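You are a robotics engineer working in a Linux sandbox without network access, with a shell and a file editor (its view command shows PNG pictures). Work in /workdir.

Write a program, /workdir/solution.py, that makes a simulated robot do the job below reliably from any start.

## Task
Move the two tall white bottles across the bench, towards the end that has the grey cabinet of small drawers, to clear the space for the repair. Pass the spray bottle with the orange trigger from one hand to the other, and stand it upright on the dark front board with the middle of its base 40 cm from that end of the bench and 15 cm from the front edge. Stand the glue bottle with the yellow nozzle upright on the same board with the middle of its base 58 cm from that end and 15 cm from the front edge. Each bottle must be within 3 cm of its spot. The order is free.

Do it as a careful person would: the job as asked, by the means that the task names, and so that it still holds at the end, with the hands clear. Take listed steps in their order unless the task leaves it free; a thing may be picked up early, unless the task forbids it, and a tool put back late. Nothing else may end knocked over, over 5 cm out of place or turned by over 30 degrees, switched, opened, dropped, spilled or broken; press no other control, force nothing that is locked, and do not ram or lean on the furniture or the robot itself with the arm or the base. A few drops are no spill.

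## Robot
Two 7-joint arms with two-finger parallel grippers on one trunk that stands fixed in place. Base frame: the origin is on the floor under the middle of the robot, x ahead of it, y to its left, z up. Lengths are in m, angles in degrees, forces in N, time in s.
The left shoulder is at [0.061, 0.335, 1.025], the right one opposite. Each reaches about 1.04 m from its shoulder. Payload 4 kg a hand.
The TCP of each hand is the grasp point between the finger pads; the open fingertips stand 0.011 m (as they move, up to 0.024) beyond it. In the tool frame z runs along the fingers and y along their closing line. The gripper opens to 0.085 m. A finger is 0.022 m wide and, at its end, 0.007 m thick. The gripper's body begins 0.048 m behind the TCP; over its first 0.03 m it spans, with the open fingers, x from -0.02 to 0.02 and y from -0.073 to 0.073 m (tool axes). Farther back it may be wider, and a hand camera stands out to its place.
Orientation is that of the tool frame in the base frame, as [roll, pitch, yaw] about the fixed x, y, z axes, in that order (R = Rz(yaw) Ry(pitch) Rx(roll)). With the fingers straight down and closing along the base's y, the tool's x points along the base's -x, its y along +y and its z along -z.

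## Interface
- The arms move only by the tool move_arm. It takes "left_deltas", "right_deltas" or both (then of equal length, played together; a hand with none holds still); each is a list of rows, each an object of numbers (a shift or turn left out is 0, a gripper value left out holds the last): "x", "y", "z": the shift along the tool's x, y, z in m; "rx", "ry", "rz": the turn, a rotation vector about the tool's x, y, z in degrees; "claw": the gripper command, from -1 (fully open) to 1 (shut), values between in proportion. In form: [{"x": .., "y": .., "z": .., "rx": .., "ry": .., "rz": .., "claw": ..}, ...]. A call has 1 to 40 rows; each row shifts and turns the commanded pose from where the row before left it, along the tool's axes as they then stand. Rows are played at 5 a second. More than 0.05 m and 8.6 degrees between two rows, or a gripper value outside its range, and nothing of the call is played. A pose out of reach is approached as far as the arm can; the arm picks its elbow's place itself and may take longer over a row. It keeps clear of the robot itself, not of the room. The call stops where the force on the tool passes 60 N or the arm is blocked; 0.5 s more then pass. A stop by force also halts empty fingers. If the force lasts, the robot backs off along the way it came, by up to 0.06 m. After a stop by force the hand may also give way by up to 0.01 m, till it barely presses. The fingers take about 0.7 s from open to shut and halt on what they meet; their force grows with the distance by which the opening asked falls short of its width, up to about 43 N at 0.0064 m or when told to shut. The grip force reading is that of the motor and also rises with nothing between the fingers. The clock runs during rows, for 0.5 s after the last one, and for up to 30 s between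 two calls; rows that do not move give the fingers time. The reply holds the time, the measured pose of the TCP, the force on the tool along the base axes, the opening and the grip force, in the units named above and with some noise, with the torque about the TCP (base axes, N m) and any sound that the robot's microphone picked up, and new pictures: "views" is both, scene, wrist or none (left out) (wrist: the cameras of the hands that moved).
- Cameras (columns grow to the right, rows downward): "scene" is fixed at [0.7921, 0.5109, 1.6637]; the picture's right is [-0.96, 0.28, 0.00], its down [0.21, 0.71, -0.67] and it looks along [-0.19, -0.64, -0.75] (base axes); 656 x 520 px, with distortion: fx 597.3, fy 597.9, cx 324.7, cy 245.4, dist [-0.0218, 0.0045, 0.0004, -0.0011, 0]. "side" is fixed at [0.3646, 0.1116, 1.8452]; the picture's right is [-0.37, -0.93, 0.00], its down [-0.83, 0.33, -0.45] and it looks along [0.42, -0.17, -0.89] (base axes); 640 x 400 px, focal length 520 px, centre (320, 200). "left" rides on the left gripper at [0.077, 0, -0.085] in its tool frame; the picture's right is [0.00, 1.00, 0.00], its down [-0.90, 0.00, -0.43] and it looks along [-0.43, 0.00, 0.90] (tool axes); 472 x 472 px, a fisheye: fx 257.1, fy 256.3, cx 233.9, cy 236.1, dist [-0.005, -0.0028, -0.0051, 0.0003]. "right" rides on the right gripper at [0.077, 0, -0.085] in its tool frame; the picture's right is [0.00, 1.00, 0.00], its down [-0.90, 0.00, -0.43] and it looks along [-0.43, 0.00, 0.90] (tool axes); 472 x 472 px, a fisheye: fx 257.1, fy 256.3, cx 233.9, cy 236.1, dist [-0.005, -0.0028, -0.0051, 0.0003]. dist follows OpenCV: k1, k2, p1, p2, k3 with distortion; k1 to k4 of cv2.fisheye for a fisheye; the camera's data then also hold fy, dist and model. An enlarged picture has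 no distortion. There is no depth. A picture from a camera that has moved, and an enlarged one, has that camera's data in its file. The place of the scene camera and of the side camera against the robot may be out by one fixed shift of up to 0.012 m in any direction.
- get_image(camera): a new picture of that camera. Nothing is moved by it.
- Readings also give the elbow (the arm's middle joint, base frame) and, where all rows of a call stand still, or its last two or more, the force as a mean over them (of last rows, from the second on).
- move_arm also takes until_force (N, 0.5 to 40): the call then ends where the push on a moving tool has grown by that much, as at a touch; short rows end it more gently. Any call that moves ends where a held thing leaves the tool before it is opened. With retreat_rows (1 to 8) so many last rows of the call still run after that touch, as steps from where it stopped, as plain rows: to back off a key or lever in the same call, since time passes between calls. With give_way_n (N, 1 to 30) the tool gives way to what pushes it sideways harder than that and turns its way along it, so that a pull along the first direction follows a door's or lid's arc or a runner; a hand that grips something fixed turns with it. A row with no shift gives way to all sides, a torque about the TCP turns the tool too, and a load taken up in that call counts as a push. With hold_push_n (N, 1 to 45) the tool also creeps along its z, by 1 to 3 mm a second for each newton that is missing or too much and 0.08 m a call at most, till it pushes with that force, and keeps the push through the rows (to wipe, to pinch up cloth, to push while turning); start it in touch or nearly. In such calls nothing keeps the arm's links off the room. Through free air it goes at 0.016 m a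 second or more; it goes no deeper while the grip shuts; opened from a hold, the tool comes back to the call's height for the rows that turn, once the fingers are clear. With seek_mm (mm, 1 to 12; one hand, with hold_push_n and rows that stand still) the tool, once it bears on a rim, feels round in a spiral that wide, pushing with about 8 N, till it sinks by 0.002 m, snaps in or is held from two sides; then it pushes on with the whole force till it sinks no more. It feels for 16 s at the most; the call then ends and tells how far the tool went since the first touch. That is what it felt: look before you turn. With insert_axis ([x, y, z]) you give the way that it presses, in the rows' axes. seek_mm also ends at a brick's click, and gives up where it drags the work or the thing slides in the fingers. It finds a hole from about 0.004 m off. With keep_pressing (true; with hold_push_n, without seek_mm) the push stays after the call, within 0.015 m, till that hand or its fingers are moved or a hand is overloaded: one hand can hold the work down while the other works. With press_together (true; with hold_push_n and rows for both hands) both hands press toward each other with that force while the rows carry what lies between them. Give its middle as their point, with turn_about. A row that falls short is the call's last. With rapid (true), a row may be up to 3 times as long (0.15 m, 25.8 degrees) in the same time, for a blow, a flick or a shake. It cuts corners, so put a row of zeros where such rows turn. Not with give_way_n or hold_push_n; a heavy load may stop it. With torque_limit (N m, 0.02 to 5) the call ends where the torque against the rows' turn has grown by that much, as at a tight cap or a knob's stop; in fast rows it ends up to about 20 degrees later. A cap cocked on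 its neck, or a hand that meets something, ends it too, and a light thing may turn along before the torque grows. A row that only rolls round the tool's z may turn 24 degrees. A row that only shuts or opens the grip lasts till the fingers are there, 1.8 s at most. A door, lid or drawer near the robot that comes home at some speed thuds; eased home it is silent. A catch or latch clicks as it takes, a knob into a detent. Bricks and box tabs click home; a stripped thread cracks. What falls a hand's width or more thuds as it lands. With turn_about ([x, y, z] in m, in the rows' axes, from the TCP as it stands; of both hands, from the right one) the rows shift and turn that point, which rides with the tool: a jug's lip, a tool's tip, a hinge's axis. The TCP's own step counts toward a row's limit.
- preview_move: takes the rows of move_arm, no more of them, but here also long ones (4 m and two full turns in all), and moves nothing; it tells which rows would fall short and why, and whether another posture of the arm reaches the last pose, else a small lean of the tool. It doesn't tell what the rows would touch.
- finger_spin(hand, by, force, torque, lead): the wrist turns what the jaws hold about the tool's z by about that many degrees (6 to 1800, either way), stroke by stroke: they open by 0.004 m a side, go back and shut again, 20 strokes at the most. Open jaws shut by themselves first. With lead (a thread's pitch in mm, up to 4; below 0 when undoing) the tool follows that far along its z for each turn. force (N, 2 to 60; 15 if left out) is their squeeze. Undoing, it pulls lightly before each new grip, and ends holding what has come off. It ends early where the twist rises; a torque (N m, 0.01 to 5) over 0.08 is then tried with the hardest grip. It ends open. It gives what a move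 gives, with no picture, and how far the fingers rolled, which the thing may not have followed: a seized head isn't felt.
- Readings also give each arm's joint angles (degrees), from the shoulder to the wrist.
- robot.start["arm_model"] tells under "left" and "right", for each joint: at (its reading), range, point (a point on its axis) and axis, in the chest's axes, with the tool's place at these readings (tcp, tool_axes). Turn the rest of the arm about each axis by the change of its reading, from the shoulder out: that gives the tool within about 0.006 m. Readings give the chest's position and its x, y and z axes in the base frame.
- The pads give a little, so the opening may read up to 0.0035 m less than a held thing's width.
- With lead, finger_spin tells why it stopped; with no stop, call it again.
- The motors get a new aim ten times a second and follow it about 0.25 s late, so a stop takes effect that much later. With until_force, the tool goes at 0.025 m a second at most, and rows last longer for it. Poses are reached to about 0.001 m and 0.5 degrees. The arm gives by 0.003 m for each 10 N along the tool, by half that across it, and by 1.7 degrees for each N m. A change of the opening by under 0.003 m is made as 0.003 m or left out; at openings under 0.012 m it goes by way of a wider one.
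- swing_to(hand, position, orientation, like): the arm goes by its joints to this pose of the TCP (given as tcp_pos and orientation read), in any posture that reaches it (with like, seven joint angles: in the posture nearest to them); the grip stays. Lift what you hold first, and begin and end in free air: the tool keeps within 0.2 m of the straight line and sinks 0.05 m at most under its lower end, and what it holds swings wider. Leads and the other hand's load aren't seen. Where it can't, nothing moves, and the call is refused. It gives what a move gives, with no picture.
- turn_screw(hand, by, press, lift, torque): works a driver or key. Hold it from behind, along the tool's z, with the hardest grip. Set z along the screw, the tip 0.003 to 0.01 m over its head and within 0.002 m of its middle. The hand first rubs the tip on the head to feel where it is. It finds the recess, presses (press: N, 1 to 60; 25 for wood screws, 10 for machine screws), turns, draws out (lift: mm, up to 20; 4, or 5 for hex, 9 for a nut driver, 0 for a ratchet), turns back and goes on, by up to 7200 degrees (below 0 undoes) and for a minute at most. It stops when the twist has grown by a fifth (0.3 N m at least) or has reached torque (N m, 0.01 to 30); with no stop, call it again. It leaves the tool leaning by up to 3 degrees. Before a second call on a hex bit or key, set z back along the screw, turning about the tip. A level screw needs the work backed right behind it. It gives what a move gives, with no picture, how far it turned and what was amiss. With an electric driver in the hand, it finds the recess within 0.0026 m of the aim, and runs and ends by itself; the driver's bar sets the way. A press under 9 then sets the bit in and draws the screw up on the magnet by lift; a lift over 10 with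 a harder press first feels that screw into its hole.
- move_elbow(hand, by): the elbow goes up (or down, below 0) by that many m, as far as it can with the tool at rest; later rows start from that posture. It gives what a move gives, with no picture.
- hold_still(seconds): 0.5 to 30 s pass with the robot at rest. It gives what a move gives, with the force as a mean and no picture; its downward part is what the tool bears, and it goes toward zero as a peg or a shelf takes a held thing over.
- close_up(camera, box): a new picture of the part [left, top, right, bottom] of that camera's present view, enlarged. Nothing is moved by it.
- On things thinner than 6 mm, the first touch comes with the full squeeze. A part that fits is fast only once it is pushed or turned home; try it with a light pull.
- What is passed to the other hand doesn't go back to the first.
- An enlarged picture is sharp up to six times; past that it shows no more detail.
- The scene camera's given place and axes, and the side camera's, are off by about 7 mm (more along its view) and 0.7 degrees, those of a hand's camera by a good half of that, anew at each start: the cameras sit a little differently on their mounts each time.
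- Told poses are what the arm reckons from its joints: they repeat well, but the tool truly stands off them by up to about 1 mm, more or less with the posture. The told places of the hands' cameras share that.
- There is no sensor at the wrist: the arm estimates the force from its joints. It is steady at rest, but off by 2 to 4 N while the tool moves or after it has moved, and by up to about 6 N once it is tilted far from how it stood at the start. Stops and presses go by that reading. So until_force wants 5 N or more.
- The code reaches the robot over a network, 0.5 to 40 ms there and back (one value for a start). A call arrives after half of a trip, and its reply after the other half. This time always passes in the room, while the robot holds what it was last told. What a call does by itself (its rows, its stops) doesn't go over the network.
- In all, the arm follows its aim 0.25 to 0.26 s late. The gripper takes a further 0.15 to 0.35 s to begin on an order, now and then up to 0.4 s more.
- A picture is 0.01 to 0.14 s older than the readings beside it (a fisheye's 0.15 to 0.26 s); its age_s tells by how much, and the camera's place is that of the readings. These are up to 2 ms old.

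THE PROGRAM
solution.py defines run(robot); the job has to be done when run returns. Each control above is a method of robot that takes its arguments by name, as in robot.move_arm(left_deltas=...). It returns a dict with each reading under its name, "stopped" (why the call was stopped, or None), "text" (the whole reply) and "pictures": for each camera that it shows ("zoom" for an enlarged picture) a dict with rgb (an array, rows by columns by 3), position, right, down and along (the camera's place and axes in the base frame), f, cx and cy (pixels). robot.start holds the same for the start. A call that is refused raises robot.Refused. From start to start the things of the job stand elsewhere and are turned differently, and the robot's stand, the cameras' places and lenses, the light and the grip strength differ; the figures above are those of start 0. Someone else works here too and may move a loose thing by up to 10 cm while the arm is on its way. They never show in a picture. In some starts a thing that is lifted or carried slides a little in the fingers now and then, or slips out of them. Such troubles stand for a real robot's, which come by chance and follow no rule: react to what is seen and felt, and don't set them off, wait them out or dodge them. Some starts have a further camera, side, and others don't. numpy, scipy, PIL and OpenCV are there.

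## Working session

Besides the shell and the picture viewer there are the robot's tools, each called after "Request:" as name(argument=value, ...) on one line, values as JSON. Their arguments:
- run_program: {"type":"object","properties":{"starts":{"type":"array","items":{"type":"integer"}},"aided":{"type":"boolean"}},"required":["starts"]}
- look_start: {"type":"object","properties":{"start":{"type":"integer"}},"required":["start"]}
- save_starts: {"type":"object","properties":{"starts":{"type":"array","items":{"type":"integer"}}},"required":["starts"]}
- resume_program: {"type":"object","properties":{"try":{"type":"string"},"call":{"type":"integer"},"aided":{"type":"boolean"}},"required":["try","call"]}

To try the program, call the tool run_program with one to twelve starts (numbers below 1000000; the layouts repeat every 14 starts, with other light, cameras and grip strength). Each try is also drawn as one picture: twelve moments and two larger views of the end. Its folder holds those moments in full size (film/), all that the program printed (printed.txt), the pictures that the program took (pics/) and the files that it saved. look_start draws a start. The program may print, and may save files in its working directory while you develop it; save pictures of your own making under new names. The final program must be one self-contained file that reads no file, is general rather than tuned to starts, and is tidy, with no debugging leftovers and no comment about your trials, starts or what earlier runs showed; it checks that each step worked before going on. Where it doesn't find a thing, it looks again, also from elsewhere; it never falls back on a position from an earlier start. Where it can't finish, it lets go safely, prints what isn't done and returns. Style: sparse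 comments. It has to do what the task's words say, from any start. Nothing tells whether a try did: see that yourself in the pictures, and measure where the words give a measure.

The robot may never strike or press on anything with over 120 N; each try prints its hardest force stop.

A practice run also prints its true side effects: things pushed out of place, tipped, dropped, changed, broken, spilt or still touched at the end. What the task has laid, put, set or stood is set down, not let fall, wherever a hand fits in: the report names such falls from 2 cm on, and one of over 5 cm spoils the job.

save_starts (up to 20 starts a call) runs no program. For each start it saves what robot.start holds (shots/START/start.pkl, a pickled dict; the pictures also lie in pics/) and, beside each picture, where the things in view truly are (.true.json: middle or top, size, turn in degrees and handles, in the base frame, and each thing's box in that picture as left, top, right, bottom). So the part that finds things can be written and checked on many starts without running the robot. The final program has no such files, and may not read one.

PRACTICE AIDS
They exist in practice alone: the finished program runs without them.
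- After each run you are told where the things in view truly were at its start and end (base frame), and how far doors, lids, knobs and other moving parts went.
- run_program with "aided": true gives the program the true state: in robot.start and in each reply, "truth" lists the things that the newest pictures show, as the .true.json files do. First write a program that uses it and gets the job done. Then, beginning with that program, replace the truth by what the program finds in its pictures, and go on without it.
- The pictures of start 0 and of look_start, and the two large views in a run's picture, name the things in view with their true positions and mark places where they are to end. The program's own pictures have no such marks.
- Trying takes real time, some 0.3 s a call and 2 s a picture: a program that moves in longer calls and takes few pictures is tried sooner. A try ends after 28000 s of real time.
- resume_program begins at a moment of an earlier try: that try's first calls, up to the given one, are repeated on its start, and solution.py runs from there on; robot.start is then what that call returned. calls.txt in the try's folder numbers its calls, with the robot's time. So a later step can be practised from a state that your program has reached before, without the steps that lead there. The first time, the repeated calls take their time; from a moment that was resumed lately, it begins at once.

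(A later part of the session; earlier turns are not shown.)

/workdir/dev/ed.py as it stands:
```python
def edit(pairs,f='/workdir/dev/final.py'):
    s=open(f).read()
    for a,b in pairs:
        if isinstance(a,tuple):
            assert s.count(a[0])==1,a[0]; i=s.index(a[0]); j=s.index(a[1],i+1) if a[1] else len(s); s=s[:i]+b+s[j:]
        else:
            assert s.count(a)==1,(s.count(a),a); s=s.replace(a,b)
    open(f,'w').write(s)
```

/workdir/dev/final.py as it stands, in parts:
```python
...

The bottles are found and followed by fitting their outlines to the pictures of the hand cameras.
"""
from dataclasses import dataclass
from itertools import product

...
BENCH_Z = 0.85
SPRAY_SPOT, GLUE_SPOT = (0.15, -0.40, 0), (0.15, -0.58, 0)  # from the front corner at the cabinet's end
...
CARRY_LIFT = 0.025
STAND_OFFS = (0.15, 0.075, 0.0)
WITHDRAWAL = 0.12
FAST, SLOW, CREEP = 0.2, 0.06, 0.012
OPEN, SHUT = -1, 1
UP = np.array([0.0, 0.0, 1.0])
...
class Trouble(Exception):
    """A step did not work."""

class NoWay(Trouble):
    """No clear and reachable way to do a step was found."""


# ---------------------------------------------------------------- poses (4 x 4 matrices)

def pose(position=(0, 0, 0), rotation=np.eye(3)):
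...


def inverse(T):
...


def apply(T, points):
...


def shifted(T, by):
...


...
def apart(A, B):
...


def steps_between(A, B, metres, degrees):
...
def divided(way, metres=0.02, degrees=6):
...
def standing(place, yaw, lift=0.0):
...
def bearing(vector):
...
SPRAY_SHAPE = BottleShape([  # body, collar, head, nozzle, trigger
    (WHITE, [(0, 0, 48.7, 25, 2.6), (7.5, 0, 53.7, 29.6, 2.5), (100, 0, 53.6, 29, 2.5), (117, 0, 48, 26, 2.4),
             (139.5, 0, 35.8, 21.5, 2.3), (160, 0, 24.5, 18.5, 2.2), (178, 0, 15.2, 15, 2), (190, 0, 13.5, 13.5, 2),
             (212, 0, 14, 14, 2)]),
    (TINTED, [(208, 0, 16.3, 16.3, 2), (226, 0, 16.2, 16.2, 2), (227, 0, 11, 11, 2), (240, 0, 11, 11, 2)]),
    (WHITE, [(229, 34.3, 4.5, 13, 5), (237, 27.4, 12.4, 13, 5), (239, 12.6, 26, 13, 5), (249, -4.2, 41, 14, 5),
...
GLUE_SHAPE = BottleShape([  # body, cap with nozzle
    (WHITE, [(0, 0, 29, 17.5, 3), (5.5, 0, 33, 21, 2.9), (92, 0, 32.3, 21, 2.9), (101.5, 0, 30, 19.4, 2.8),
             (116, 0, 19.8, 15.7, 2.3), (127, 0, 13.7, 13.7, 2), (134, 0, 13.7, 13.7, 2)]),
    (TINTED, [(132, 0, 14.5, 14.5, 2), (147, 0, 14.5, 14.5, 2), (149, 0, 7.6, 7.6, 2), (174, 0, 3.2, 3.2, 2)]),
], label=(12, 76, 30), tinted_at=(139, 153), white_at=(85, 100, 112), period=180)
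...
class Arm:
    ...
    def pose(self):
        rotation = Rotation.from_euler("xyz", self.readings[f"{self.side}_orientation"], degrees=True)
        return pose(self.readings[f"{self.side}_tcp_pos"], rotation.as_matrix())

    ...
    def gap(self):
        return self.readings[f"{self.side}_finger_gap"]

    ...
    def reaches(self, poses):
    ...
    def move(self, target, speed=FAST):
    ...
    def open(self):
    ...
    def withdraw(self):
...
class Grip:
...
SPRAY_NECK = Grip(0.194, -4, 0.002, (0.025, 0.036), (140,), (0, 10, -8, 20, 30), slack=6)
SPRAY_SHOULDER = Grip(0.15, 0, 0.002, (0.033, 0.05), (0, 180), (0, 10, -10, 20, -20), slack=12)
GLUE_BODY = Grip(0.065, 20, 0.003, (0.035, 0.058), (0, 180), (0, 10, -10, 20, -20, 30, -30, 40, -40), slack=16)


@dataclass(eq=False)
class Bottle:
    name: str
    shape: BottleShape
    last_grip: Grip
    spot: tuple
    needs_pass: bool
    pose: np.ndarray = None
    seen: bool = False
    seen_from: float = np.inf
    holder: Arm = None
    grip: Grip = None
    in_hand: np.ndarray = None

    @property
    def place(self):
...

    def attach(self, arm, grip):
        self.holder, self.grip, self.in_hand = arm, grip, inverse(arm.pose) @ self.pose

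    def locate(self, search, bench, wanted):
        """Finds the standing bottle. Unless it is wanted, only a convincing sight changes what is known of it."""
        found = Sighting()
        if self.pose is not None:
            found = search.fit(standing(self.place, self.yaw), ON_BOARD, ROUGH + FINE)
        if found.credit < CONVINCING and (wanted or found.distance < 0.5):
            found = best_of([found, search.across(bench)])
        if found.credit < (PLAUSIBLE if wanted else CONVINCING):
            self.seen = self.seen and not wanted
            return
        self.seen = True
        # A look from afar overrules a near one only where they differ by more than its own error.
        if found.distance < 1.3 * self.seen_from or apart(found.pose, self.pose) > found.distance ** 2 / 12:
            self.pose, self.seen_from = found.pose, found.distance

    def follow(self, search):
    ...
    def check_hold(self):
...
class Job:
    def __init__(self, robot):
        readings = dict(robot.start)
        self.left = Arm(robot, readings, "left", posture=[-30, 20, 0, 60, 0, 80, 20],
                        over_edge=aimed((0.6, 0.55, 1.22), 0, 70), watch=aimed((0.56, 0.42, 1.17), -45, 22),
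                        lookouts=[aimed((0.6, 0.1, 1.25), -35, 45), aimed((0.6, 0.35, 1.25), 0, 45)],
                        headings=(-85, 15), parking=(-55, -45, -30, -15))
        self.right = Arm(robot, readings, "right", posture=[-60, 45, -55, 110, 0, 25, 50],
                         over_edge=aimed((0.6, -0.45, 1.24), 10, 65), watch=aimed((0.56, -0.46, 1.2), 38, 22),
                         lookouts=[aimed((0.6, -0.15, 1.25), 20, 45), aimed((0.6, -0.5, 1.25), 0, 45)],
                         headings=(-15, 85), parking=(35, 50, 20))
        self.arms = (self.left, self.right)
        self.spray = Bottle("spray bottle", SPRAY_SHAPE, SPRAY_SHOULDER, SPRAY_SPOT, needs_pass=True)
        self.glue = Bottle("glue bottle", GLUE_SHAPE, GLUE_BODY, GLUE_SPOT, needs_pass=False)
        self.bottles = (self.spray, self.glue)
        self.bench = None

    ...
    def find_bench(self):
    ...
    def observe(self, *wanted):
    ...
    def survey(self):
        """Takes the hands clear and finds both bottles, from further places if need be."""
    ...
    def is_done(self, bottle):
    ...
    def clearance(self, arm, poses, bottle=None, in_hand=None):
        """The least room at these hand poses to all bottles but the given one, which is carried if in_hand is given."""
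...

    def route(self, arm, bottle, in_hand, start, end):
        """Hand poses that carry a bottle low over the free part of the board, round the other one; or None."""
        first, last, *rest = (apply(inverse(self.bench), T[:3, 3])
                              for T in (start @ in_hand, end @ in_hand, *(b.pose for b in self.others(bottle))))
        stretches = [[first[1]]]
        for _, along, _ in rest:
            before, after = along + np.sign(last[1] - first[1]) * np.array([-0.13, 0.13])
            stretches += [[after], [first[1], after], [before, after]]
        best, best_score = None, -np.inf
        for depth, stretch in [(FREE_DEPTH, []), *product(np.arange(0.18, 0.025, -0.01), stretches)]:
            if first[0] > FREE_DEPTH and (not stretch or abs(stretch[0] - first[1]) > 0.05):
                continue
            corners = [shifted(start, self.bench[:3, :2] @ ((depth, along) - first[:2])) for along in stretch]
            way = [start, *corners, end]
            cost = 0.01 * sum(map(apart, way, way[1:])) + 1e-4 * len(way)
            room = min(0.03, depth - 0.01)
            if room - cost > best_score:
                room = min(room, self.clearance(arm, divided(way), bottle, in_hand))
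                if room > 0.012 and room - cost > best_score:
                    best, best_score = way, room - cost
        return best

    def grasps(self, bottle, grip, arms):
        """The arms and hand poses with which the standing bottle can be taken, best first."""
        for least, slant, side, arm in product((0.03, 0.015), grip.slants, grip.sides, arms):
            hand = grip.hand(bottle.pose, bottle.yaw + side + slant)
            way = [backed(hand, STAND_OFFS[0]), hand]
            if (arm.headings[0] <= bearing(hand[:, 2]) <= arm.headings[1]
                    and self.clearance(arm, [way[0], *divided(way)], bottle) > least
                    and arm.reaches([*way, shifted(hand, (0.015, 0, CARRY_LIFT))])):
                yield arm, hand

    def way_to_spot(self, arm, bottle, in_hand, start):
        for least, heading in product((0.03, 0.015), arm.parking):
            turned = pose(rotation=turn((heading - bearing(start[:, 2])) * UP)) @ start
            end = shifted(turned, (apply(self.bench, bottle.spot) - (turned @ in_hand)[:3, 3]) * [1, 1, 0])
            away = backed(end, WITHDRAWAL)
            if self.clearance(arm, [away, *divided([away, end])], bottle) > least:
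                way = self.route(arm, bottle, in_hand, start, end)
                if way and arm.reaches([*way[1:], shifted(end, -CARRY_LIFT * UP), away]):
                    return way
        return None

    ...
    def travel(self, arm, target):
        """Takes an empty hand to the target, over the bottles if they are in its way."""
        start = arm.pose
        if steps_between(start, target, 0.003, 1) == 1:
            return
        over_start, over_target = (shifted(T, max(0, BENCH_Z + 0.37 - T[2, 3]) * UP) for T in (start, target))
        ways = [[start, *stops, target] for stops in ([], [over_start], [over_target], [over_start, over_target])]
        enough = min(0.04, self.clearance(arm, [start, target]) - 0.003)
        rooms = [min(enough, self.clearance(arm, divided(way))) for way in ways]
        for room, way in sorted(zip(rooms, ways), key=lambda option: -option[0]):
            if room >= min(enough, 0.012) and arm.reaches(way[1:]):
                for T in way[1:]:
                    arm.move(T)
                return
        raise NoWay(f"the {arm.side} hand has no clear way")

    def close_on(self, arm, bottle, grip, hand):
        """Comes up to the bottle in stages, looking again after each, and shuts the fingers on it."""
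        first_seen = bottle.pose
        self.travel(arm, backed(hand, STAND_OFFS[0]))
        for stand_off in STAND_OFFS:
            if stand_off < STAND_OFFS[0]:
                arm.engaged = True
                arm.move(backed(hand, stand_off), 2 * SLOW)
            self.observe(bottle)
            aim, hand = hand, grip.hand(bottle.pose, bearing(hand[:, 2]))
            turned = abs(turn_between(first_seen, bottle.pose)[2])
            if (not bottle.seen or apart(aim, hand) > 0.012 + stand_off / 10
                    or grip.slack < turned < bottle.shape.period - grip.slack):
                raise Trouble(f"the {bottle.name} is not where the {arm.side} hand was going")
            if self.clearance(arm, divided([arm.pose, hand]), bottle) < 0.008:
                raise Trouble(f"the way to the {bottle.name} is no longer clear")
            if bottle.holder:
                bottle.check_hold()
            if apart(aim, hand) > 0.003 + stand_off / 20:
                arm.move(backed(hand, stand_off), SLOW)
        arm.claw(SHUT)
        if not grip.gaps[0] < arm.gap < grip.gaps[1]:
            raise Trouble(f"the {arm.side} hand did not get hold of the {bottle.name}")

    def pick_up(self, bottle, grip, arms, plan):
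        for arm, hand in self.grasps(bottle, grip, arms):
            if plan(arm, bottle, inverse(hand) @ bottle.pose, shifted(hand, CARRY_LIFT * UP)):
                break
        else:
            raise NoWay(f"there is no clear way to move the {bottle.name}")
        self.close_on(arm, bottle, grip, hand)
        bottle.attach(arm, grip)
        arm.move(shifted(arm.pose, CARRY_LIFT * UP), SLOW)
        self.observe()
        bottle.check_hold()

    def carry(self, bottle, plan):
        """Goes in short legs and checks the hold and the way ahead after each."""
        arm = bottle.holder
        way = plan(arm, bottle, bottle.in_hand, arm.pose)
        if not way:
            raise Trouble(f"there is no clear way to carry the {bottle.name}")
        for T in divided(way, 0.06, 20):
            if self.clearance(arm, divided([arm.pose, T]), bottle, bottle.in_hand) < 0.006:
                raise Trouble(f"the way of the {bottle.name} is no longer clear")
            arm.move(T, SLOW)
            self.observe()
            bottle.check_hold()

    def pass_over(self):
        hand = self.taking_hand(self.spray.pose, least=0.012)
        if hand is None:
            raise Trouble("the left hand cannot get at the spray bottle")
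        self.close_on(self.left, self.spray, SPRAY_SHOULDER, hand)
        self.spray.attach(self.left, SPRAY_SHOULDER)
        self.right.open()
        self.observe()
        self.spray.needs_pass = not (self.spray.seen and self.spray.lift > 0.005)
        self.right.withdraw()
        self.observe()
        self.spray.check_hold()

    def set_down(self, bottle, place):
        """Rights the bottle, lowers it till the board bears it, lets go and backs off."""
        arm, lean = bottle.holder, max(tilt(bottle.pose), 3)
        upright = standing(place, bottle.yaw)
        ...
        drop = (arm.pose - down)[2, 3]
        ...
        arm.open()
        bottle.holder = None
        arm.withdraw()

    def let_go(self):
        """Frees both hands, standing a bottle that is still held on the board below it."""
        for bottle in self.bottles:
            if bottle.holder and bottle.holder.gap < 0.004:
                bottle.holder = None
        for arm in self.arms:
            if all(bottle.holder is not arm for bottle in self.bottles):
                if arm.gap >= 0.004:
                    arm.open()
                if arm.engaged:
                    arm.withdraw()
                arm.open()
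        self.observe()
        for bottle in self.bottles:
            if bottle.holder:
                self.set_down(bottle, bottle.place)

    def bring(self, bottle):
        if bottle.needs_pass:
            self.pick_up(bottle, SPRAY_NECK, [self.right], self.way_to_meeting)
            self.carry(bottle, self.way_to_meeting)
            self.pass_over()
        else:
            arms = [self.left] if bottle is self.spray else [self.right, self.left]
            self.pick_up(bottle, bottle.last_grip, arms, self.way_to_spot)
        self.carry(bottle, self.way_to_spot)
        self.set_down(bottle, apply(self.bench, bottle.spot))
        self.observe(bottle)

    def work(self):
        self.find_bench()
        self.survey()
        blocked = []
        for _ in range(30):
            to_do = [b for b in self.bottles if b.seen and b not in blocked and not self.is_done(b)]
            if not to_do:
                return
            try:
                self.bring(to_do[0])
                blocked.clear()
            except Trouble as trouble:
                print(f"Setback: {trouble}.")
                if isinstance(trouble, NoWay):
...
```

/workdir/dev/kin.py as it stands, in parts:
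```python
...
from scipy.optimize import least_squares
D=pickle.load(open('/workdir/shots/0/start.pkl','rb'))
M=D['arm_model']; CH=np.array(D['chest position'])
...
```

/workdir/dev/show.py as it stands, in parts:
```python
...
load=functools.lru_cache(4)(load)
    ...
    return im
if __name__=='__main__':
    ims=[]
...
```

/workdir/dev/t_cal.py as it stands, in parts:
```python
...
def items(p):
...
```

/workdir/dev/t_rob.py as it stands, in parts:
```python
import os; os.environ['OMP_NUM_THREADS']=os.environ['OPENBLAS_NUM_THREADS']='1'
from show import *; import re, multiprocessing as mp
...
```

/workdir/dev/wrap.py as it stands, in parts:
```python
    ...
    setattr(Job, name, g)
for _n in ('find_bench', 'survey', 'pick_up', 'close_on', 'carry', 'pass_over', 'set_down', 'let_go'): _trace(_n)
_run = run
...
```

Request:
run_program(starts=[36,39,35,38,243,224,200,201], aided=true)

```text
start 36: the program ran to its end; ended at 164 s after 154 calls; force stops 0; side effects: none; picture: runs/018_start36/film.png
truly, at the start (base frame, m): spray bottle middle [0.808, -0.399, 0.985], turned -90.0 degrees; bench front board top [0.73, -0.34, 0.85], turned -90.0 degrees; glue bottle middle [0.782, -0.127, 0.937], turned 88.0 degrees
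truly, at the end (base frame, m): spray bottle middle [0.737, 0.275, 0.985], turned -54.0 degrees; bench front board top [0.73, -0.34, 0.85], turned -90.0 degrees; glue bottle middle [0.739, 0.095, 0.937], turned 40.0 degrees; spray bottle trigger middle [0.716, 0.305, 1.075], turned to -0.0 degrees (shut 0.0, open 20.0)
truly, parts that move: spray bottle trigger turns from 0 (shut) to 20 (open) degrees: -0 at the start, -0 to -0 on the way, -0 at the end; left stick yoke turns from -28 (shut) to 28 (open) degrees: 0.4 at the start, 0.4 to 0.4 on the way, 0.4 at the end; yellow toggle switch turns from -14 (shut) to 14 (open) degrees: 14 at the start, 14 to 14 on the way, 14 at the end; left control stick turns from 0 (shut) to 28 (open) degrees: 0 at the start, 0 to 0 on the way, 0 at the end; aerial tip slides from 0 (shut) to 145 (open) mm: -0 at the start, -0 to -0 on the way, -0 at the end; red toggle switch turns from -14 (shut) to 14 (open) degrees: 14 at the start, 14 to 14 on the way, 14 at the end; right stick yoke turns from -28 (shut) to 28 (open) degrees: 0.4 at the start, 0.4 to 0.4 on the way, 0.4 at the end; right control stick turns from 0 (shut) to 28 (open) degrees: 0 at the start, 0 to 0 on the way, 0 at the end

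start 39: the program ran to its end; ended at 221 s after 231 calls; force stops 0; side effects: none; picture: runs/018_start39/film.png
truly, at the start (base frame, m): spray bottle middle [0.718, -0.248, 0.985], turned -90.0 degrees; bench front board top [0.68, -0.34, 0.85], turned -90.0 degrees; glue bottle middle [0.695, -0.11, 0.937], turned 5.0 degrees
truly, at the end (base frame, m): spray bottle middle [0.691, 0.273, 0.985], turned -55.0 degrees; bench front board top [0.68, -0.34, 0.85], turned -90.0 degrees; glue bottle middle [0.689, 0.094, 0.937], turned 36.0 degrees; spray bottle trigger middle [0.67, 0.303, 1.075], turned to -0.0 degrees (shut 0.0, open 20.0); pliers middle [0.882, 0.352, 0.858], turned 10.0 degrees
truly, parts that move: spray bottle trigger turns from 0 (shut) to 20 (open) degrees: -0 at the start, -0 to -0 on the way, -0 at the end; left stick yoke turns from -28 (shut) to 28 (open) degrees: 0.4 at the start, 0.4 to 0.4 on the way, 0.4 at the end; left control stick turns from 0 (shut) to 28 (open) degrees: 0 at the start, 0 to 0 on the way, 0 at the end; right stick yoke turns from -28 (shut) to 28 (open) degrees: 0.4 at the start, 0.4 to 0.4 on the way, 0.4 at the end; right control stick turns from 0 (shut) to 28 (open) degrees: 0 at the start, 0 to 0 on the way, 0 at the end; red toggle switch turns from -14 (shut) to 14 (open) degrees: 14 at the start, 14 to 14 on the way, 14 at the end; yellow toggle switch turns from -14 (shut) to 14 (open) degrees: 14 at the start, 14 to 14 on the way, 14 at the end; aerial tip slides from 0 (shut) to 145 (open) mm: -0 at the start, -0 to -0 on the way, -0 at the end
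Setback: the spray bottle has slid in the left hand. | Setback: the glue bottle has slid in the right hand.

start 35: the program ran to its end; ended at 212 s after 152 calls; force stops 0; side effects: none; picture: runs/018_start35/film.png
truly, at the start (base frame, m): spray bottle middle [0.786, -0.454, 0.985], turned -90.0 degrees; bench front board top [0.73, -0.39, 0.85], turned -90.0 degrees; glue bottle middle [0.765, -0.175, 0.937], turned -86.0 degrees
truly, at the end (base frame, m): spray bottle middle [0.744, 0.23, 0.985], turned -54.0 degrees; bench front board top [0.73, -0.39, 0.85], turned -90.0 degrees; glue bottle middle [0.74, 0.051, 0.937], turned -47.0 degrees; spray bottle trigger middle [0.723, 0.26, 1.075], turned to -0.0 degrees (shut 0.0, open 20.0)
truly, parts that move: spray bottle trigger turns from 0 (shut) to 20 (open) degrees: -0 at the start, -0 to -0 on the way, -0 at the end; right stick yoke turns from -28 (shut) to 28 (open) degrees: 0.4 at the start, 0.4 to 0.4 on the way, 0.4 at the end; right control stick turns from 0 (shut) to 28 (open) degrees: 0 at the start, 0 to 0 on the way, 0 at the end; red toggle switch turns from -14 (shut) to 14 (open) degrees: 14 at the start, 14 to 14 on the way, 14 at the end; left stick yoke turns from -28 (shut) to 28 (open) degrees: 0.4 at the start, 0.4 to 0.4 on the way, 0.4 at the end; left control stick turns from 0 (shut) to 28 (open) degrees: 0 at the start, 0 to 0 on the way, 0 at the end; yellow toggle switch turns from -14 (shut) to 14 (open) degrees: 14 at the start, 14 to 14 on the way, 14 at the end; lamp knob turns from 0 (shut) to 90 (open) degrees: 90 at the start, 90 to 90 on the way, 90 at the end

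start 38: the program ran to its end; ended at 155 s after 154 calls; force stops 0; side effects: none; picture: runs/018_start38/film.png
truly, at the start (base frame, m): spray bottle middle [0.853, -0.422, 0.985], turned -90.0 degrees; bench front board top [0.78, -0.39, 0.85], turned -90.0 degrees; glue bottle middle [0.865, -0.209, 0.937], turned -71.0 degrees
truly, at the end (base frame, m): spray bottle middle [0.794, 0.223, 0.985], turned -55.0 degrees; bench front board top [0.78, -0.39, 0.85], turned -90.0 degrees; glue bottle middle [0.793, 0.044, 0.937], turned -43.0 degrees; spray bottle trigger middle [0.773, 0.253, 1.075], turned to -0.0 degrees (shut 0.0, open 20.0)
truly, parts that move: spray bottle trigger turns from 0 (shut) to 20 (open) degrees: -0 at the start, -0 to -0 on the way, -0 at the end; left stick yoke turns from -28 (shut) to 28 (open) degrees: 0.4 at the start, 0.4 to 0.4 on the way, 0.4 at the end; left control stick turns from 0 (shut) to 28 (open) degrees: 0 at the start, 0 to 0 on the way, 0 at the end; right stick yoke turns from -28 (shut) to 28 (open) degrees: 0.4 at the start, 0.4 to 0.4 on the way, 0.4 at the end; right control stick turns from 0 (shut) to 28 (open) degrees: 0 at the start, 0 to 0 on the way, 0 at the end; yellow toggle switch turns from -14 (shut) to 14 (open) degrees: 14 at the start, 14 to 14 on the way, 14 at the end; aerial tip slides from 0 (shut) to 145 (open) mm: -0 at the start, -0 to -0 on the way, -0 at the end; red toggle switch turns from -14 (shut) to 14 (open) degrees: 14 at the start, 14 to 14 on the way, 14 at the end

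start 243: the program ran to its end; ended at 142 s after 145 calls; force stops 0; side effects: none; picture: runs/018_start243/film.png
truly, at the start (base frame, m): spray bottle middle [0.722, -0.357, 0.985], turned -90.0 degrees; bench front board top [0.73, -0.34, 0.85], turned -90.0 degrees; glue bottle middle [0.721, -0.123, 0.937], turned -122.0 degrees
truly, at the end (base frame, m): spray bottle middle [0.739, 0.275, 0.985], turned -56.0 degrees; bench front board top [0.73, -0.34, 0.85], turned -90.0 degrees; glue bottle middle [0.737, 0.097, 0.937], turned -147.0 degrees; spray bottle trigger middle [0.718, 0.306, 1.075], turned to -0.0 degrees (shut 0.0, open 20.0)
truly, parts that move: spray bottle trigger turns from 0 (shut) to 20 (open) degrees: -0 at the start, -0 to -0 on the way, -0 at the end; left stick yoke turns from -28 (shut) to 28 (open) degrees: 0.4 at the start, 0.4 to 0.4 on the way, 0.4 at the end; left control stick turns from 0 (shut) to 28 (open) degrees: 0 at the start, 0 to 0 on the way, 0 at the end; right stick yoke turns from -28 (shut) to 28 (open) degrees: 0.4 at the start, 0.4 to 0.4 on the way, 0.4 at the end; right control stick turns from 0 (shut) to 28 (open) degrees: 0 at the start, 0 to 0 on the way, 0 at the end; yellow toggle switch turns from -14 (shut) to 14 (open) degrees: 14 at the start, 14 to 14 on the way, 14 at the end; red toggle switch turns from -14 (shut) to 14 (open) degrees: 14 at the start, 14 to 14 on the way, 14 at the end

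start 224: the program ran to its end; ended at 153 s after 148 calls; force stops 0; side effects: none; picture: runs/018_start224/film.png
truly, at the start (base frame, m): spray bottle middle [0.831, -0.32, 0.985], turned -90.0 degrees; bench front board top [0.78, -0.39, 0.85], turned -90.0 degrees; glue bottle middle [0.792, -0.18, 0.937], turned 43.0 degrees
truly, at the end (base frame, m): spray bottle middle [0.791, 0.229, 0.985], turned -54.0 degrees; bench front board top [0.78, -0.39, 0.85], turned -90.0 degrees; glue bottle middle [0.788, 0.047, 0.937], turned 34.0 degrees; spray bottle trigger middle [0.77, 0.259, 1.075], turned to -0.0 degrees (shut 0.0, open 20.0)
truly, parts that move: spray bottle trigger turns from 0 (shut) to 20 (open) degrees: -0 at the start, -0 to -0 on the way, -0 at the end; left stick yoke turns from -28 (shut) to 28 (open) degrees: 0.4 at the start, 0.4 to 0.4 on the way, 0.4 at the end; left control stick turns from 0 (shut) to 28 (open) degrees: 0 at the start, 0 to 0 on the way, 0 at the end; right stick yoke turns from -28 (shut) to 28 (open) degrees: 0.4 at the start, 0.4 to 0.4 on the way, 0.4 at the end; right control stick turns from 0 (shut) to 28 (open) degrees: 0 at the start, 0 to 0 on the way, 0 at the end; yellow toggle switch turns from -14 (shut) to 14 (open) degrees: 14 at the start, 14 to 14 on the way, 14 at the end; aerial tip slides from 0 (shut) to 145 (open) mm: -0 at the start, -0 to -0 on the way, -0 at the end; red toggle switch turns from -14 (shut) to 14 (open) degrees: 14 at the start, 14 to 14 on the way, 14 at the end

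start 200: the program ran to its end; ended at 176 s after 179 calls; force stops 0; side effects: none; picture: runs/018_start200/film.png
truly, at the start (base frame, m): spray bottle middle [0.733, -0.34, 0.985], turned -90.0 degrees; bench front board top [0.73, -0.34, 0.85], turned -90.0 degrees; glue bottle middle [0.696, -0.097, 0.937], turned -137.0 degrees
truly, at the end (base frame, m): spray bottle middle [0.741, 0.28, 0.985], turned -55.0 degrees; bench front board top [0.73, -0.34, 0.85], turned -90.0 degrees; glue bottle middle [0.739, 0.098, 0.937], turned -146.0 degrees; spray bottle trigger middle [0.72, 0.31, 1.075], turned to -0.0 degrees (shut 0.0, open 20.0)
truly, parts that move: spray bottle trigger turns from 0 (shut) to 20 (open) degrees: -0 at the start, -0 to -0 on the way, -0 at the end; left stick yoke turns from -28 (shut) to 28 (open) degrees: 0.4 at the start, 0.4 to 0.4 on the way, 0.4 at the end; right stick yoke turns from -28 (shut) to 28 (open) degrees: 0.4 at the start, 0.4 to 0.4 on the way, 0.4 at the end; right control stick turns from 0 (shut) to 28 (open) degrees: 0 at the start, 0 to 0 on the way, 0 at the end; left control stick turns from 0 (shut) to 28 (open) degrees: 0 at the start, 0 to 0 on the way, 0 at the end; yellow toggle switch turns from -14 (shut) to 14 (open) degrees: 14 at the start, 14 to 14 on the way, 14 at the end; red toggle switch turns from -14 (shut) to 14 (open) degrees: 14 at the start, 14 to 14 on the way, 14 at the end
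Setback: the glue bottle has slid in the right hand.

start 201: the program ran to its end; ended at 148 s after 148 calls; force stops 0; side effects: none; picture: runs/018_start201/film.png
truly, at the start (base frame, m): spray bottle middle [0.722, -0.357, 0.985], turned -90.0 degrees; bench front board top [0.73, -0.34, 0.85], turned -90.0 degrees; glue bottle middle [0.721, -0.123, 0.937], turned -122.0 degrees
truly, at the end (base frame, m): spray bottle middle [0.742, 0.275, 0.985], turned -55.0 degrees; bench front board top [0.73, -0.34, 0.85], turned -90.0 degrees; glue bottle middle [0.741, 0.097, 0.937], turned -148.0 degrees; spray bottle trigger middle [0.721, 0.305, 1.075], turned to -0.0 degrees (shut 0.0, open 20.0)
truly, parts that move: spray bottle trigger turns from 0 (shut) to 20 (open) degrees: -0 at the start, -0 to -0 on the way, -0 at the end; right stick yoke turns from -28 (shut) to 28 (open) degrees: 0.4 at the start, 0.4 to 0.4 on the way, 0.4 at the end; right control stick turns from 0 (shut) to 28 (open) degrees: 0 at the start, 0 to 0 on the way, 0 at the end; left stick yoke turns from -28 (shut) to 28 (open) degrees: 0.4 at the start, 0.4 to 0.4 on the way, 0.4 at the end; left control stick turns from 0 (shut) to 28 (open) degrees: 0 at the start, 0 to 0 on the way, 0 at the end; yellow toggle switch turns from -14 (shut) to 14 (open) degrees: 14 at the start, 14 to 14 on the way, 14 at the end; red toggle switch turns from -14 (shut) to 14 (open) degrees: 14 at the start, 14 to 14 on the way, 14 at the end
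```

```bash
cd /workdir && grep -h BENCH runs/018*/log.txt | cut -c1-70; python dev/stat.py 018 2>&1 | tail -12 | cut -c1-200; grep -v "seen - " runs/018_start39/log.txt | grep -B3 -A9 Setback | cut -c1-175; grep -v "seen - " runs/018_start200/log.txt | grep -B3 -A9 Setback | cut -c1-175
```

```text
BENCH [0.593 0.68  0.85 ] -0.15 [0.59 0.68 0.85] [array([-4.5, -2.9, -
BENCH [0.592 0.677 0.85 ] -0.1 [0.59 0.68 0.85] [array([-6.7,  7.8,  4
BENCH [0.642 0.629 0.85 ] -0.15 [0.64 0.63 0.85] [array([-1. , -0.2, -
BENCH [0.589 0.678 0.85 ] -0.0 [0.59 0.68 0.85] [array([-7.7,  1.3,  8
BENCH [0.596 0.632 0.85 ] -0.3 [0.59 0.63 0.85] [array([-3.7, -4.2,  3
BENCH [0.59  0.676 0.85 ] 0.05 [0.59 0.68 0.85] [array([-4.7, -2.9,  0
BENCH [0.641 0.625 0.85 ] -0.0 [0.64 0.63 0.85] [array([-0.3, -2.7,  2
BENCH [0.543 0.676 0.85 ] -0.05 [0.54 0.68 0.85] [array([-2.9, -4.7, -
018_start35 OBS12 spra seen right [0.55, 0.54] [ 0.791 -0.446 0.878] yaw -90 tilt 4.4 rel [ 0.004 0.001 -0.002] ERR [ 0. -1. 3.] -0 ttilt 0 foot 0.874 4.6s
018_start35 OBS14 spra seen right [0.55, 0.55] [ 0.732 -0.445 0.876] yaw -89 tilt 4.7 rel [ 0.002 0.001 -0.004] ERR [-1. -3. 1.] 1 ttilt 0 foot 0.873 2.4s
018_start35 OBS50 glue seen - [0.81] [ 0.768 -0.187 0.85 ] yaw 89 tilt 0.0 ERR [ 3. -12. 0.] -5 ttilt 0 foot 0.85 2.1s
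018_start35 OBS52 glue seen - [0.79] [ 0.768 -0.188 0.85 ] yaw 89 tilt 0.0 ERR [ 3. -13. 0.] -5 ttilt 0 foot 0.85 2.1s
018_start35 OBS54 glue seen - [0.75] [ 0.769 -0.19 0.85 ] yaw 88 tilt 0.0 ERR [ 4. -15. 0.] -6 ttilt 0 foot 0.85 2.0s
018_start35 OBS56 glue seen - [0.63] [ 0.771 -0.199 0.85 ] yaw 98 tilt 0.0 ERR [ 6. -24. 0.] 4 ttilt 0 foot 0.85 0.3s
('spra', '-') 157 [ 0.54 -1.   -0.32  0.05  0.    0.77] [1.32 1.34 0.47 0.76 0.   0.18] min credit 0.0
('glue', '-') 277 [-0.5  -0.09  0.    0.24  0.    0.59] [1.33 3.43 0.   4.39 0.   0.32] min credit 0.0
('spra', 'right') 124 [ 0.48 -2.27 -0.31  0.37  0.44  0.78] [0.96 0.79 0.68 0.6  0.8  0.07] min credit 0.55
('spra', 'left') 53 [ 0.98 -0.91 -0.49 -0.04  0.18  0.69] [1.04 1.2  0.82 0.93 0.52 0.07] min credit 0.54
('glue', 'right') 43 [ 1.21  1.   -0.58  0.16  0.86  0.82] [0.79 0.86 0.62 1.03 0.42 0.03] min credit 0.75
('glue', 'left') 14 [ 0.43 -0.07  0.29  1.5   1.1   0.73] [1.29 1.16 0.59 0.73 0.46 0.05] min credit 0.65
82.2 R move_ [0.672 0.1   1.065] 64 -4 F [-2.5, -0.1, -2.7] gap 0.0851 0.1 [  18   49    0   95 -130   70  153] 
84.3 R move_ [ 0.62  -0.008  1.057] 64 -4 F [-2.1, 1.4, -3.8] gap 0.0851 0.1 [   8   45    4  111 -122   83  158] 
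      OBS44 spra seen left [0.75] [0.677 0.118 0.85 ] yaw -75 tilt 1.2 rel [-0.023 -0.001 -0.012] ERR [ 1. -2. -0.] -2 ttilt 2 foot 0.85 0.5s
Setback: the spray bottle has slid in the left hand.
>> let_go
      OBS46 spra seen left [0.75] [0.677 0.118 0.85 ] yaw -75 tilt 1.1 rel [-0.024 -0.    -0.012] ERR [ 1. -2. -1.] -2 ttilt 2 foot 0.85 0.5s
>> set_down spray bottle 
86.5 L move_ [0.676 0.108 1.024] -77 0 F [-6.1, 4.8, -8.4] gap 0.0357 20.2 [-21  58 -24  84 -81  72 139] 
87.7 L move_ [0.677 0.107 1.024] -77 0 F [-5.5, 4.2, -0.5] gap 0.0357 20.6 [-21  58 -24  84 -81  72 139] 
      OBS48 spra seen left [0.75] [0.677 0.118 0.85 ] yaw -75 tilt 1.1 rel [-0.024 -0.001 -0.012] ERR [ 1. -2. -1.] -2 ttilt 1 foot 0.85 0.5s
89.7 L move_ [0.676 0.107 1.022] -77 0 F [-6.0, 4.8, -1.2] gap 0.0851 0.2 [-21  58 -24  84 -81  72 139] 
91.8 L move_ [0.648 0.224 1.022] -77 0 F [-6.3, 3.7, -0.6] gap 0.0851 0.1 [-32  58 -21  83 -73  82 137] 
>> survey
--
172.1 R move_ [ 0.693 -0.111  0.915] 13 20 F [-3.0, 1.0, 0.0] gap 0.0416 20.5 [-11  61 -53 118 -22 -68  50] 
173.5 R move_ [ 0.692 -0.11   0.941] 13 20 F [-2.7, 0.8, 1.8] gap 0.0399 18.5 [-12  57 -55 118 -25 -66  51] 
      OBS90 glue seen right [0.75] [ 0.695 -0.111  0.851] yaw 14 tilt 0.4 rel [-0.024  0.     0.011] ERR [ 1. -0. -0.] 2 ttilt 0 foot 0.85 0.4s
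Setback: the glue bottle has slid in the right hand.
>> let_go
      OBS92 glue seen right [0.76] [ 0.695 -0.11   0.851] yaw 14 tilt 0.4 rel [-0.024  0.     0.011] ERR [ 0. -0. -0.] 2 ttilt 0 foot 0.85 0.4s
>> set_down glue bottle 
175.7 R move_ [ 0.692 -0.11   0.941] 13 20 F [-2.8, 1.4, -0.9] gap 0.0399 20.0 [-12  57 -55 118 -25 -66  51] 
177.0 R move_ [ 0.692 -0.11   0.941] 13 20 F [-3.6, 0.5, 3.8] gap 0.0399 20.4 [-12  57 -55 118 -25 -66  51] 
      OBS94 glue seen right [0.75] [ 0.695 -0.111  0.851] yaw 14 tilt 0.4 rel [-0.024  0.     0.011] ERR [ 0. -0. -0.] 2 ttilt 0 foot 0.85 0.4s
179.0 R move_ [ 0.693 -0.111  0.938] 13 20 F [-2.1, 1.5, 1.3] gap 0.0851 0.2 [-11  58 -54 118 -24 -66  50] 
181.3 R move_ [ 0.582 -0.136  0.98 ] 13 20 F [-0.2, 1.9, -0.9] gap 0.0851 0.1 [-13  48 -61 138 -32 -77  44] 
>> survey
124.6 R move_ [ 0.694 -0.099  0.915] 44 20 F [1.5, 1.0, -0.5] gap 0.0396 40.1 [  12   47   13  111 -132   60  156] 
126.4 R move_ [ 0.694 -0.1    0.94 ] 44 20 F [0.2, 0.9, -7.0] gap 0.0396 42.4 [  13   44   13  111 -129   58  153] 
      OBS66 glue seen right [0.8] [ 0.702 -0.093  0.857] yaw 44 tilt 5.1 rel [-0.016  0.     0.01 ] ERR [ 1.  2. -0.] 1 ttilt 4 foot 0.854 0.5s
Setback: the glue bottle has slid in the right hand.
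>> let_go
      OBS68 glue seen right [0.81] [ 0.702 -0.093  0.857] yaw 44 tilt 5.1 rel [-0.016  0.     0.01 ] ERR [ 1.  2. -1.] 1 ttilt 4 foot 0.854 0.5s
>> set_down glue bottle 
128.6 R move_ [ 0.697 -0.098  0.941] 44 22 F [0.1, 0.6, -5.7] gap 0.0396 42.9 [  13   43   13  110 -128   55  151] 
130.9 R move_ [ 0.697 -0.098  0.935] 44 22 F [0.1, -0.2, -1.7] gap 0.0396 42.9 [  13   44   13  110 -128   56  151] stopped in row 8 (right hand): the force on the tool change
      OBS70 glue seen right [0.79] [ 0.702 -0.093  0.851] yaw 44 tilt 3.5 rel [-0.016  0.     0.01 ] ERR [0. 1. 0.] 1 ttilt 3 foot 0.849 0.5s
133.0 R move_ [ 0.697 -0.098  0.935] 44 22 F [0.4, 0.1, -2.8] gap 0.0852 0.1 [  13   44   13  110 -128   56  151] 
135.3 R move_ [ 0.616 -0.175  0.98 ] 44 22 F [1.3, 1.3, -2.1] gap 0.0852 0.1 [   5   32   17  124 -117   63  152] 
>> survey
```

```bash
cd /workdir/dev && cat > t_plan.py <<'E'
import os; os.environ['OMP_NUM_THREADS']=os.environ['OPENBLAS_NUM_THREADS']='1'
from show import *; import json, multiprocessing as mp, collections
S0=pickle.load(open('/workdir/shots/0/start.pkl','rb'))
def layout(k):
    d={}
    for f in glob.glob(f'/workdir/shots/{k}/pics/*.true.json'):
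        j=json.load(open(f)); 
        for t in (j if isinstance(j,list) else j['things']): d[t['name']]=t
    b=d['bench front board']['top']; return (b[0]-.14,b[1]+1.02),[(np.array(d[n]['centre'][:2]),d[n]['yaw']) for n in('spray bottle','glue bottle')]
class R: start=S0
M.Arm.reaches=lambda self,poses:max(np.linalg.norm(M.apply(T,M.WRIST)-self.shoulder) for T in poses)<=M.WRIST_REACH
def setup(seed,turn):
    rng=np.random.default_rng(seed); c,B=layout(seed%14); w=seed//14%2
    while seed>=14:
        a=rng.uniform(0,7); p=B[w][0]+rng.uniform(.04,.1)*np.array([np.cos(a),np.sin(a)])
        if .045<p[0]-c[0]<.25 and np.linalg.norm(p-B[1-w][0])>.11: B[w]=(p,B[w][1]+rng.uniform(-turn,turn)); break
    j=M.Job(R); j.bench=M.standing(c,0)
    for b,(p,y) in zip(j.bottles,B): b.pose=M.standing(p,y); b.seen=True
    return j,c,B,w
def sim(a):
    j,c,B,w=setup(*a); log=[]
    def put(arm,T):
        arm.readings[arm.side+'_tcp_pos']=T[:3,3]; arm.readings[arm.side+'_orientation']=M.Rotation.from_matrix(T[:3,:3]).as_euler('xyz',degrees=True)
        for b in j.bottles:
            if b.holder is arm: b.pose=T@b.in_hand
    for arm in j.arms:
        arm.glide=lambda T,s,arm=arm,**k:put(arm,T); put(arm,arm.watch)
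        def claw(cmd,arm=arm):
            z=arm.pose[2,3]; arm.readings[arm.side+'_finger_gap']=.085 if cmd<0 else .03 if arm.pose[2,2]>.03 else .042
            if cmd>0: log.append(f'{arm.side[0]}{z-.85:.2f}')
        arm.claw=claw
    j.observe=lambda *a:None; j.find_bench=lambda:None
    M.print=lambda s:log.append(s[9:].replace('there is no clear way to','NW')); t=time.time()
    try: j.work()
    except M.Trouble as e: log.append('STOP '+str(e))
    return all(map(j.is_done,j.bottles)),a[0],'sg'[w],np.round(c,2),*[(p-[c[0],0],round(y)) for p,y in B],log[:8],round(time.time()-t)
if __name__=='__main__':
    import warnings; warnings.simplefilter('ignore')
    with mp.Pool() as pool: Rr=pool.map(sim,[(s,int(sys.argv[2])) for s in range(int(sys.argv[1]))],2)
    bad=[r for r in Rr if not r[0]]; print(len(bad),'of',len(Rr),'fail; max time',max(r[-1] for r in Rr))
    for r in bad[:int(sys.argv[3]) if len(sys.argv)>3 else 25]: print(*r[1:4],*r[4],*r[5],*r[6:])
E
time python t_plan.py 154 0
```

```text
2 of 154 fail; max time 155
52 g [0.64 0.63] [ 0.21 -0.42] -90 [ 0.2  -0.28] -71 ['r0.19', 'l0.17', 'NW move the glue bottle.'] 1
80 g [0.64 0.63] [ 0.21 -0.42] -90 [ 0.24 -0.25] -71 ['r0.19', 'l0.17', 'NW move the glue bottle.'] 0
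real	7m12.654s
user	14m16.099s
sys	0m0.201s
```

```bash
cd /workdir/dev && cp final.py final_v2.py && python - <<'E'
from ed import edit
edit([
("from dataclasses import dataclass\n","from dataclasses import dataclass, replace\nfrom functools import partial\n"),
(("class NoWay(Trouble):","# ---------------------------------------------------------------- poses"),""),
("WITHDRAWAL = 0.12\n","WITHDRAWAL = 0.12\nROUNDS = 30\n"),
("40, -40), slack=16)\n","""40, -40), slack=16)
# Where a bottle is round, it can be taken from any side.
SPRAY_THROAT = Grip(0.172, 0, 0.002, (0.025, 0.046), (0,), (0, 10, -10, 20, -20, 30, -30), slack=180)
GLUE_THROAT = replace(SPRAY_THROAT, height=0.134, pitch=10)
"""),
("""    last_grip: Grip
""","""    last_grip: Grip
    round_grip: Grip
    handy_yaw: float
"""),
("""        if found.distance < 1.3 * self.seen_from or apart(found.pose, self.pose) > found.distance ** 2 / 12:
            self.pose, self.seen_from = found.pose, found.distance
""","""        if found.distance < 1.3 * self.seen_from:
            self.pose, self.seen_from = found.pose, min(found.distance, self.seen_from)
        elif apart(found.pose, self.pose) > found.distance ** 2 / 9:
            self.pose, self.seen_from = found.pose, found.distance
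"""),
(("        self.spray = Bottle(","        self.bottles = "),"""        self.spray = Bottle("spray bottle", SPRAY_SHAPE, SPRAY_SHOULDER, SPRAY_THROAT,
                            handy_yaw=-90, spot=SPRAY_SPOT, needs_pass=True)
        self.glue = Bottle("glue bottle", GLUE_SHAPE, GLUE_BODY, GLUE_THROAT,
                           handy_yaw=35, spot=GLUE_SPOT, needs_pass=False)
"""),
("""    def route(self, arm""",'''    def empty_way(self, arm, target):
        """Poses that take an empty hand to the target, over the bottles if they are in its way; or None."""
        start = arm.pose
        over_start, over_target = (shifted(T, max(0, BENCH_Z + 0.37 - T[2, 3]) * UP) for T in (start, target))
        ways = [[*stops, target] for stops in ([], [over_start], [over_target], [over_start, over_target])]
        enough = min(0.04, self.clearance(arm, [start, target]) - 0.003)
        rooms = [min(enough, self.clearance(arm, divided([start, *way]))) for way in ways]
        for room, way in sorted(zip(rooms, ways), key=lambda option: -option[0]):
            if room >= min(enough, 0.012) and arm.reaches(way):
                return way
        return None

    def route(self, arm'''),
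("""                    and arm.reaches([*way, shifted(hand, (0.015, 0, CARRY_LIFT))])):""","""                    and arm.reaches([*way, shifted(hand, (0.015, 0, CARRY_LIFT))]) and self.empty_way(arm, way[0])):"""),
("""    def way_to_spot(self, arm, bottle, in_hand, start):
        for least, heading in product((0.03, 0.015), arm.parking):
""","""    def way_to(self, place, arm, bottle, in_hand, start, headings=()):
        for least, heading in product((0.03, 0.015), headings or arm.parking):
"""),
("(apply(self.bench, bottle.spot) - (turned @ in_hand)[:3, 3])","(place - (turned @ in_hand)[:3, 3])"),
(('''        """Takes an empty hand to the target, over''',"    def close_on"),'''        if steps_between(arm.pose, target, 0.003, 1) > 1:
            way = self.empty_way(arm, target)
            if not way:
                raise Trouble(f"the {arm.side} hand has no clear way")
            for T in way:
                arm.move(T)

'''),
(("    def pick_up(self","    def carry("),'''    def fetch(self, bottle, grip, arms, plan):
        """Picks the bottle up and carries it as planned. Gives False, with nothing moved, if there is no way."""
        for arm, hand in self.grasps(bottle, grip, arms):
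            if plan(arm, bottle, inverse(hand) @ bottle.pose, shifted(hand, CARRY_LIFT * UP)):
                self.close_on(arm, bottle, grip, hand)
                arm.move(shifted(arm.pose, CARRY_LIFT * UP), SLOW)
                self.observe()
                bottle.check_hold()
                self.carry(bottle, plan)
                return True
        return False

'''),
("""did not get hold of the {bottle.name}")
""","""did not get hold of the {bottle.name}")
        bottle.holder, bottle.grip, bottle.in_hand = arm, grip, inverse(arm.pose) @ bottle.pose
"""),
(("    def attach(self","    def locate"),""),
("""        self.spray.attach(self.left, SPRAY_SHOULDER)
""",""),
("""        self.spray.check_hold()
""","""        self.spray.check_hold()
        self.spray.needs_pass = False
"""),
(("        self.observe()\n        for bottle in self.bottles:\n            if bottle.holder:\n                self.set_down","def run"),'''        for bottle in self.bottles:
            if bottle.holder:
                self.observe()
                self.set_down(bottle, bottle.place)

    def bring(self, bottle):
        spot = apply(self.bench, bottle.spot)
        to_spot = partial(self.way_to, spot)
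        if bottle.needs_pass:
            if not self.fetch(bottle, SPRAY_NECK, [self.right], self.way_to_meeting):
                return False
            self.pass_over()
            self.carry(bottle, to_spot)
        else:
            arms = [self.left] if bottle is self.spray else [self.right, self.left]
            if not self.fetch(bottle, bottle.last_grip, arms, to_spot):
                return False
        self.set_down(bottle, spot)
        return True

    def make_handier(self, bottle):
        """Stands a bottle that can't be brought as it is in the middle of the board, turned a better way."""
        half = bottle.shape.period / 2
        change = np.clip((bottle.handy_yaw - bottle.yaw + half) % (2 * half) - half, -60, 60)
        depth, along, _ = apply(inverse(self.bench), bottle.place)
        if abs(change) < 15 and abs(depth - 0.14) < 0.03:
            return False
        place = apply(self.bench, (0.14, along, 0))
        arm = self.left if bottle is self.spray and not bottle.needs_pass else self.right
        first = bearing(bottle.place - arm.shoulder) / 2 + np.mean(arm.headings) / 2 - change / 2
        plan = partial(self.way_to, place, headings=(first + change, first + change / 2))
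        if not self.fetch(bottle, replace(bottle.round_grip, sides=(first - bottle.yaw,)), [arm], plan):
            return False
        self.set_down(bottle, place)
        return True

    def advance(self):
        to_do = [bottle for bottle in self.bottles if bottle.seen and not self.is_done(bottle)]
        return any(step(bottle) for step, bottle in product((self.bring, self.make_handier), to_do))

    def work(self):
        self.find_bench()
        for rounds_left in reversed(range(ROUNDS)):
            try:
                self.let_go()
                self.survey()
                if not (rounds_left and self.advance()):
                    return
            except Trouble as trouble:
                print(f"Setback: {trouble}.")


'''),
("""        bottle.holder = None
        arm.withdraw()
""","""        bottle.holder = None
        arm.withdraw()
        self.observe(bottle)
"""),
])
edit([("'pick_up', ","'make_handier', 'fetch', ")],'wrap.py')
E
sed -i 's/\.085 if cmd<0 else \.03 if/.085 if cmd<0 else .03 if/' t_plan.py; time timeout 570 python t_plan.py 98 180
```

```text
0 of 98 fail; max time 161
real	6m34.241s
user	11m51.158s
sys	0m0.219s
```

```bash
cd /workdir/dev && python - <<'E'
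import pickle
keys={s:tuple(pickle.load(open(f'/workdir/shots/{s}/start.pkl','rb'))['left_tcp_pos'])+(round(pickle.load(open(f'/workdir/shots/{s}/start.pkl','rb'))['pictures']['left']['f'],1),) for s in range(202,230)}
open('harness.py','w').write('_KEYS = '+repr({v:k for k,v in keys.items()})+'''
_fb = Job.find_bench
def _h(self):
    s0 = self.left.robot.start
    k = _KEYS[tuple(s0['left_tcp_pos']) + (round(s0['pictures']['left']['f'], 1),)]
    _fb(self); self.survey()
    sp, gl = self.bottles
    def fake(b, by, count):
        b.pose = shifted(b.pose, by); n = [count]; loc = b.locate
        def l(*a):
            n[0] -= 1
            if n[0] < 0: loc(*a)
        b.locate = l
    k = (k - 202) % 6
    if k in (0, 5):
        sp.handy_yaw = 30 if k == 0 else 150
        for _ in range(2): print('H', self.make_handier(sp)); self.survey()
        sp.handy_yaw = -90
    if k == 1:
        gl.handy_yaw = gl.yaw + 60; print('H', self.make_handier(gl)); self.survey(); gl.handy_yaw = 35
    if k == 2:
        place = apply(self.bench, (0.085, apply(inverse(self.bench), gl.place)[1] - 0.03, 0))
        print('H', self.fetch(gl, GLUE_BODY, self.arms, partial(self.way_to, place))); self.set_down(gl, place); self.survey()
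    if k == 3:
        fake(sp, (0, -0.08, 0), 2)
        br = self.bring; done = []
        def bring(b):
            if b is gl and not done: done.append(1); fake(gl, (-0.06, 0.0, 0), 2)
            return br(b)
        self.bring = bring
    if k == 4: fake(gl, (0.09, 0.02, 0), 5)
    if k not in (3, 4):
        for b in self.bottles: b.pose, b.seen, b.seen_from = None, False, np.inf
    print('HARNESS DONE')
Job.find_bench = _h
''')
E
cd .. && cat dev/final.py dev/wrap.py dev/harness.py > solution.py && python -c "import solution"
```

```text
(no output)
```

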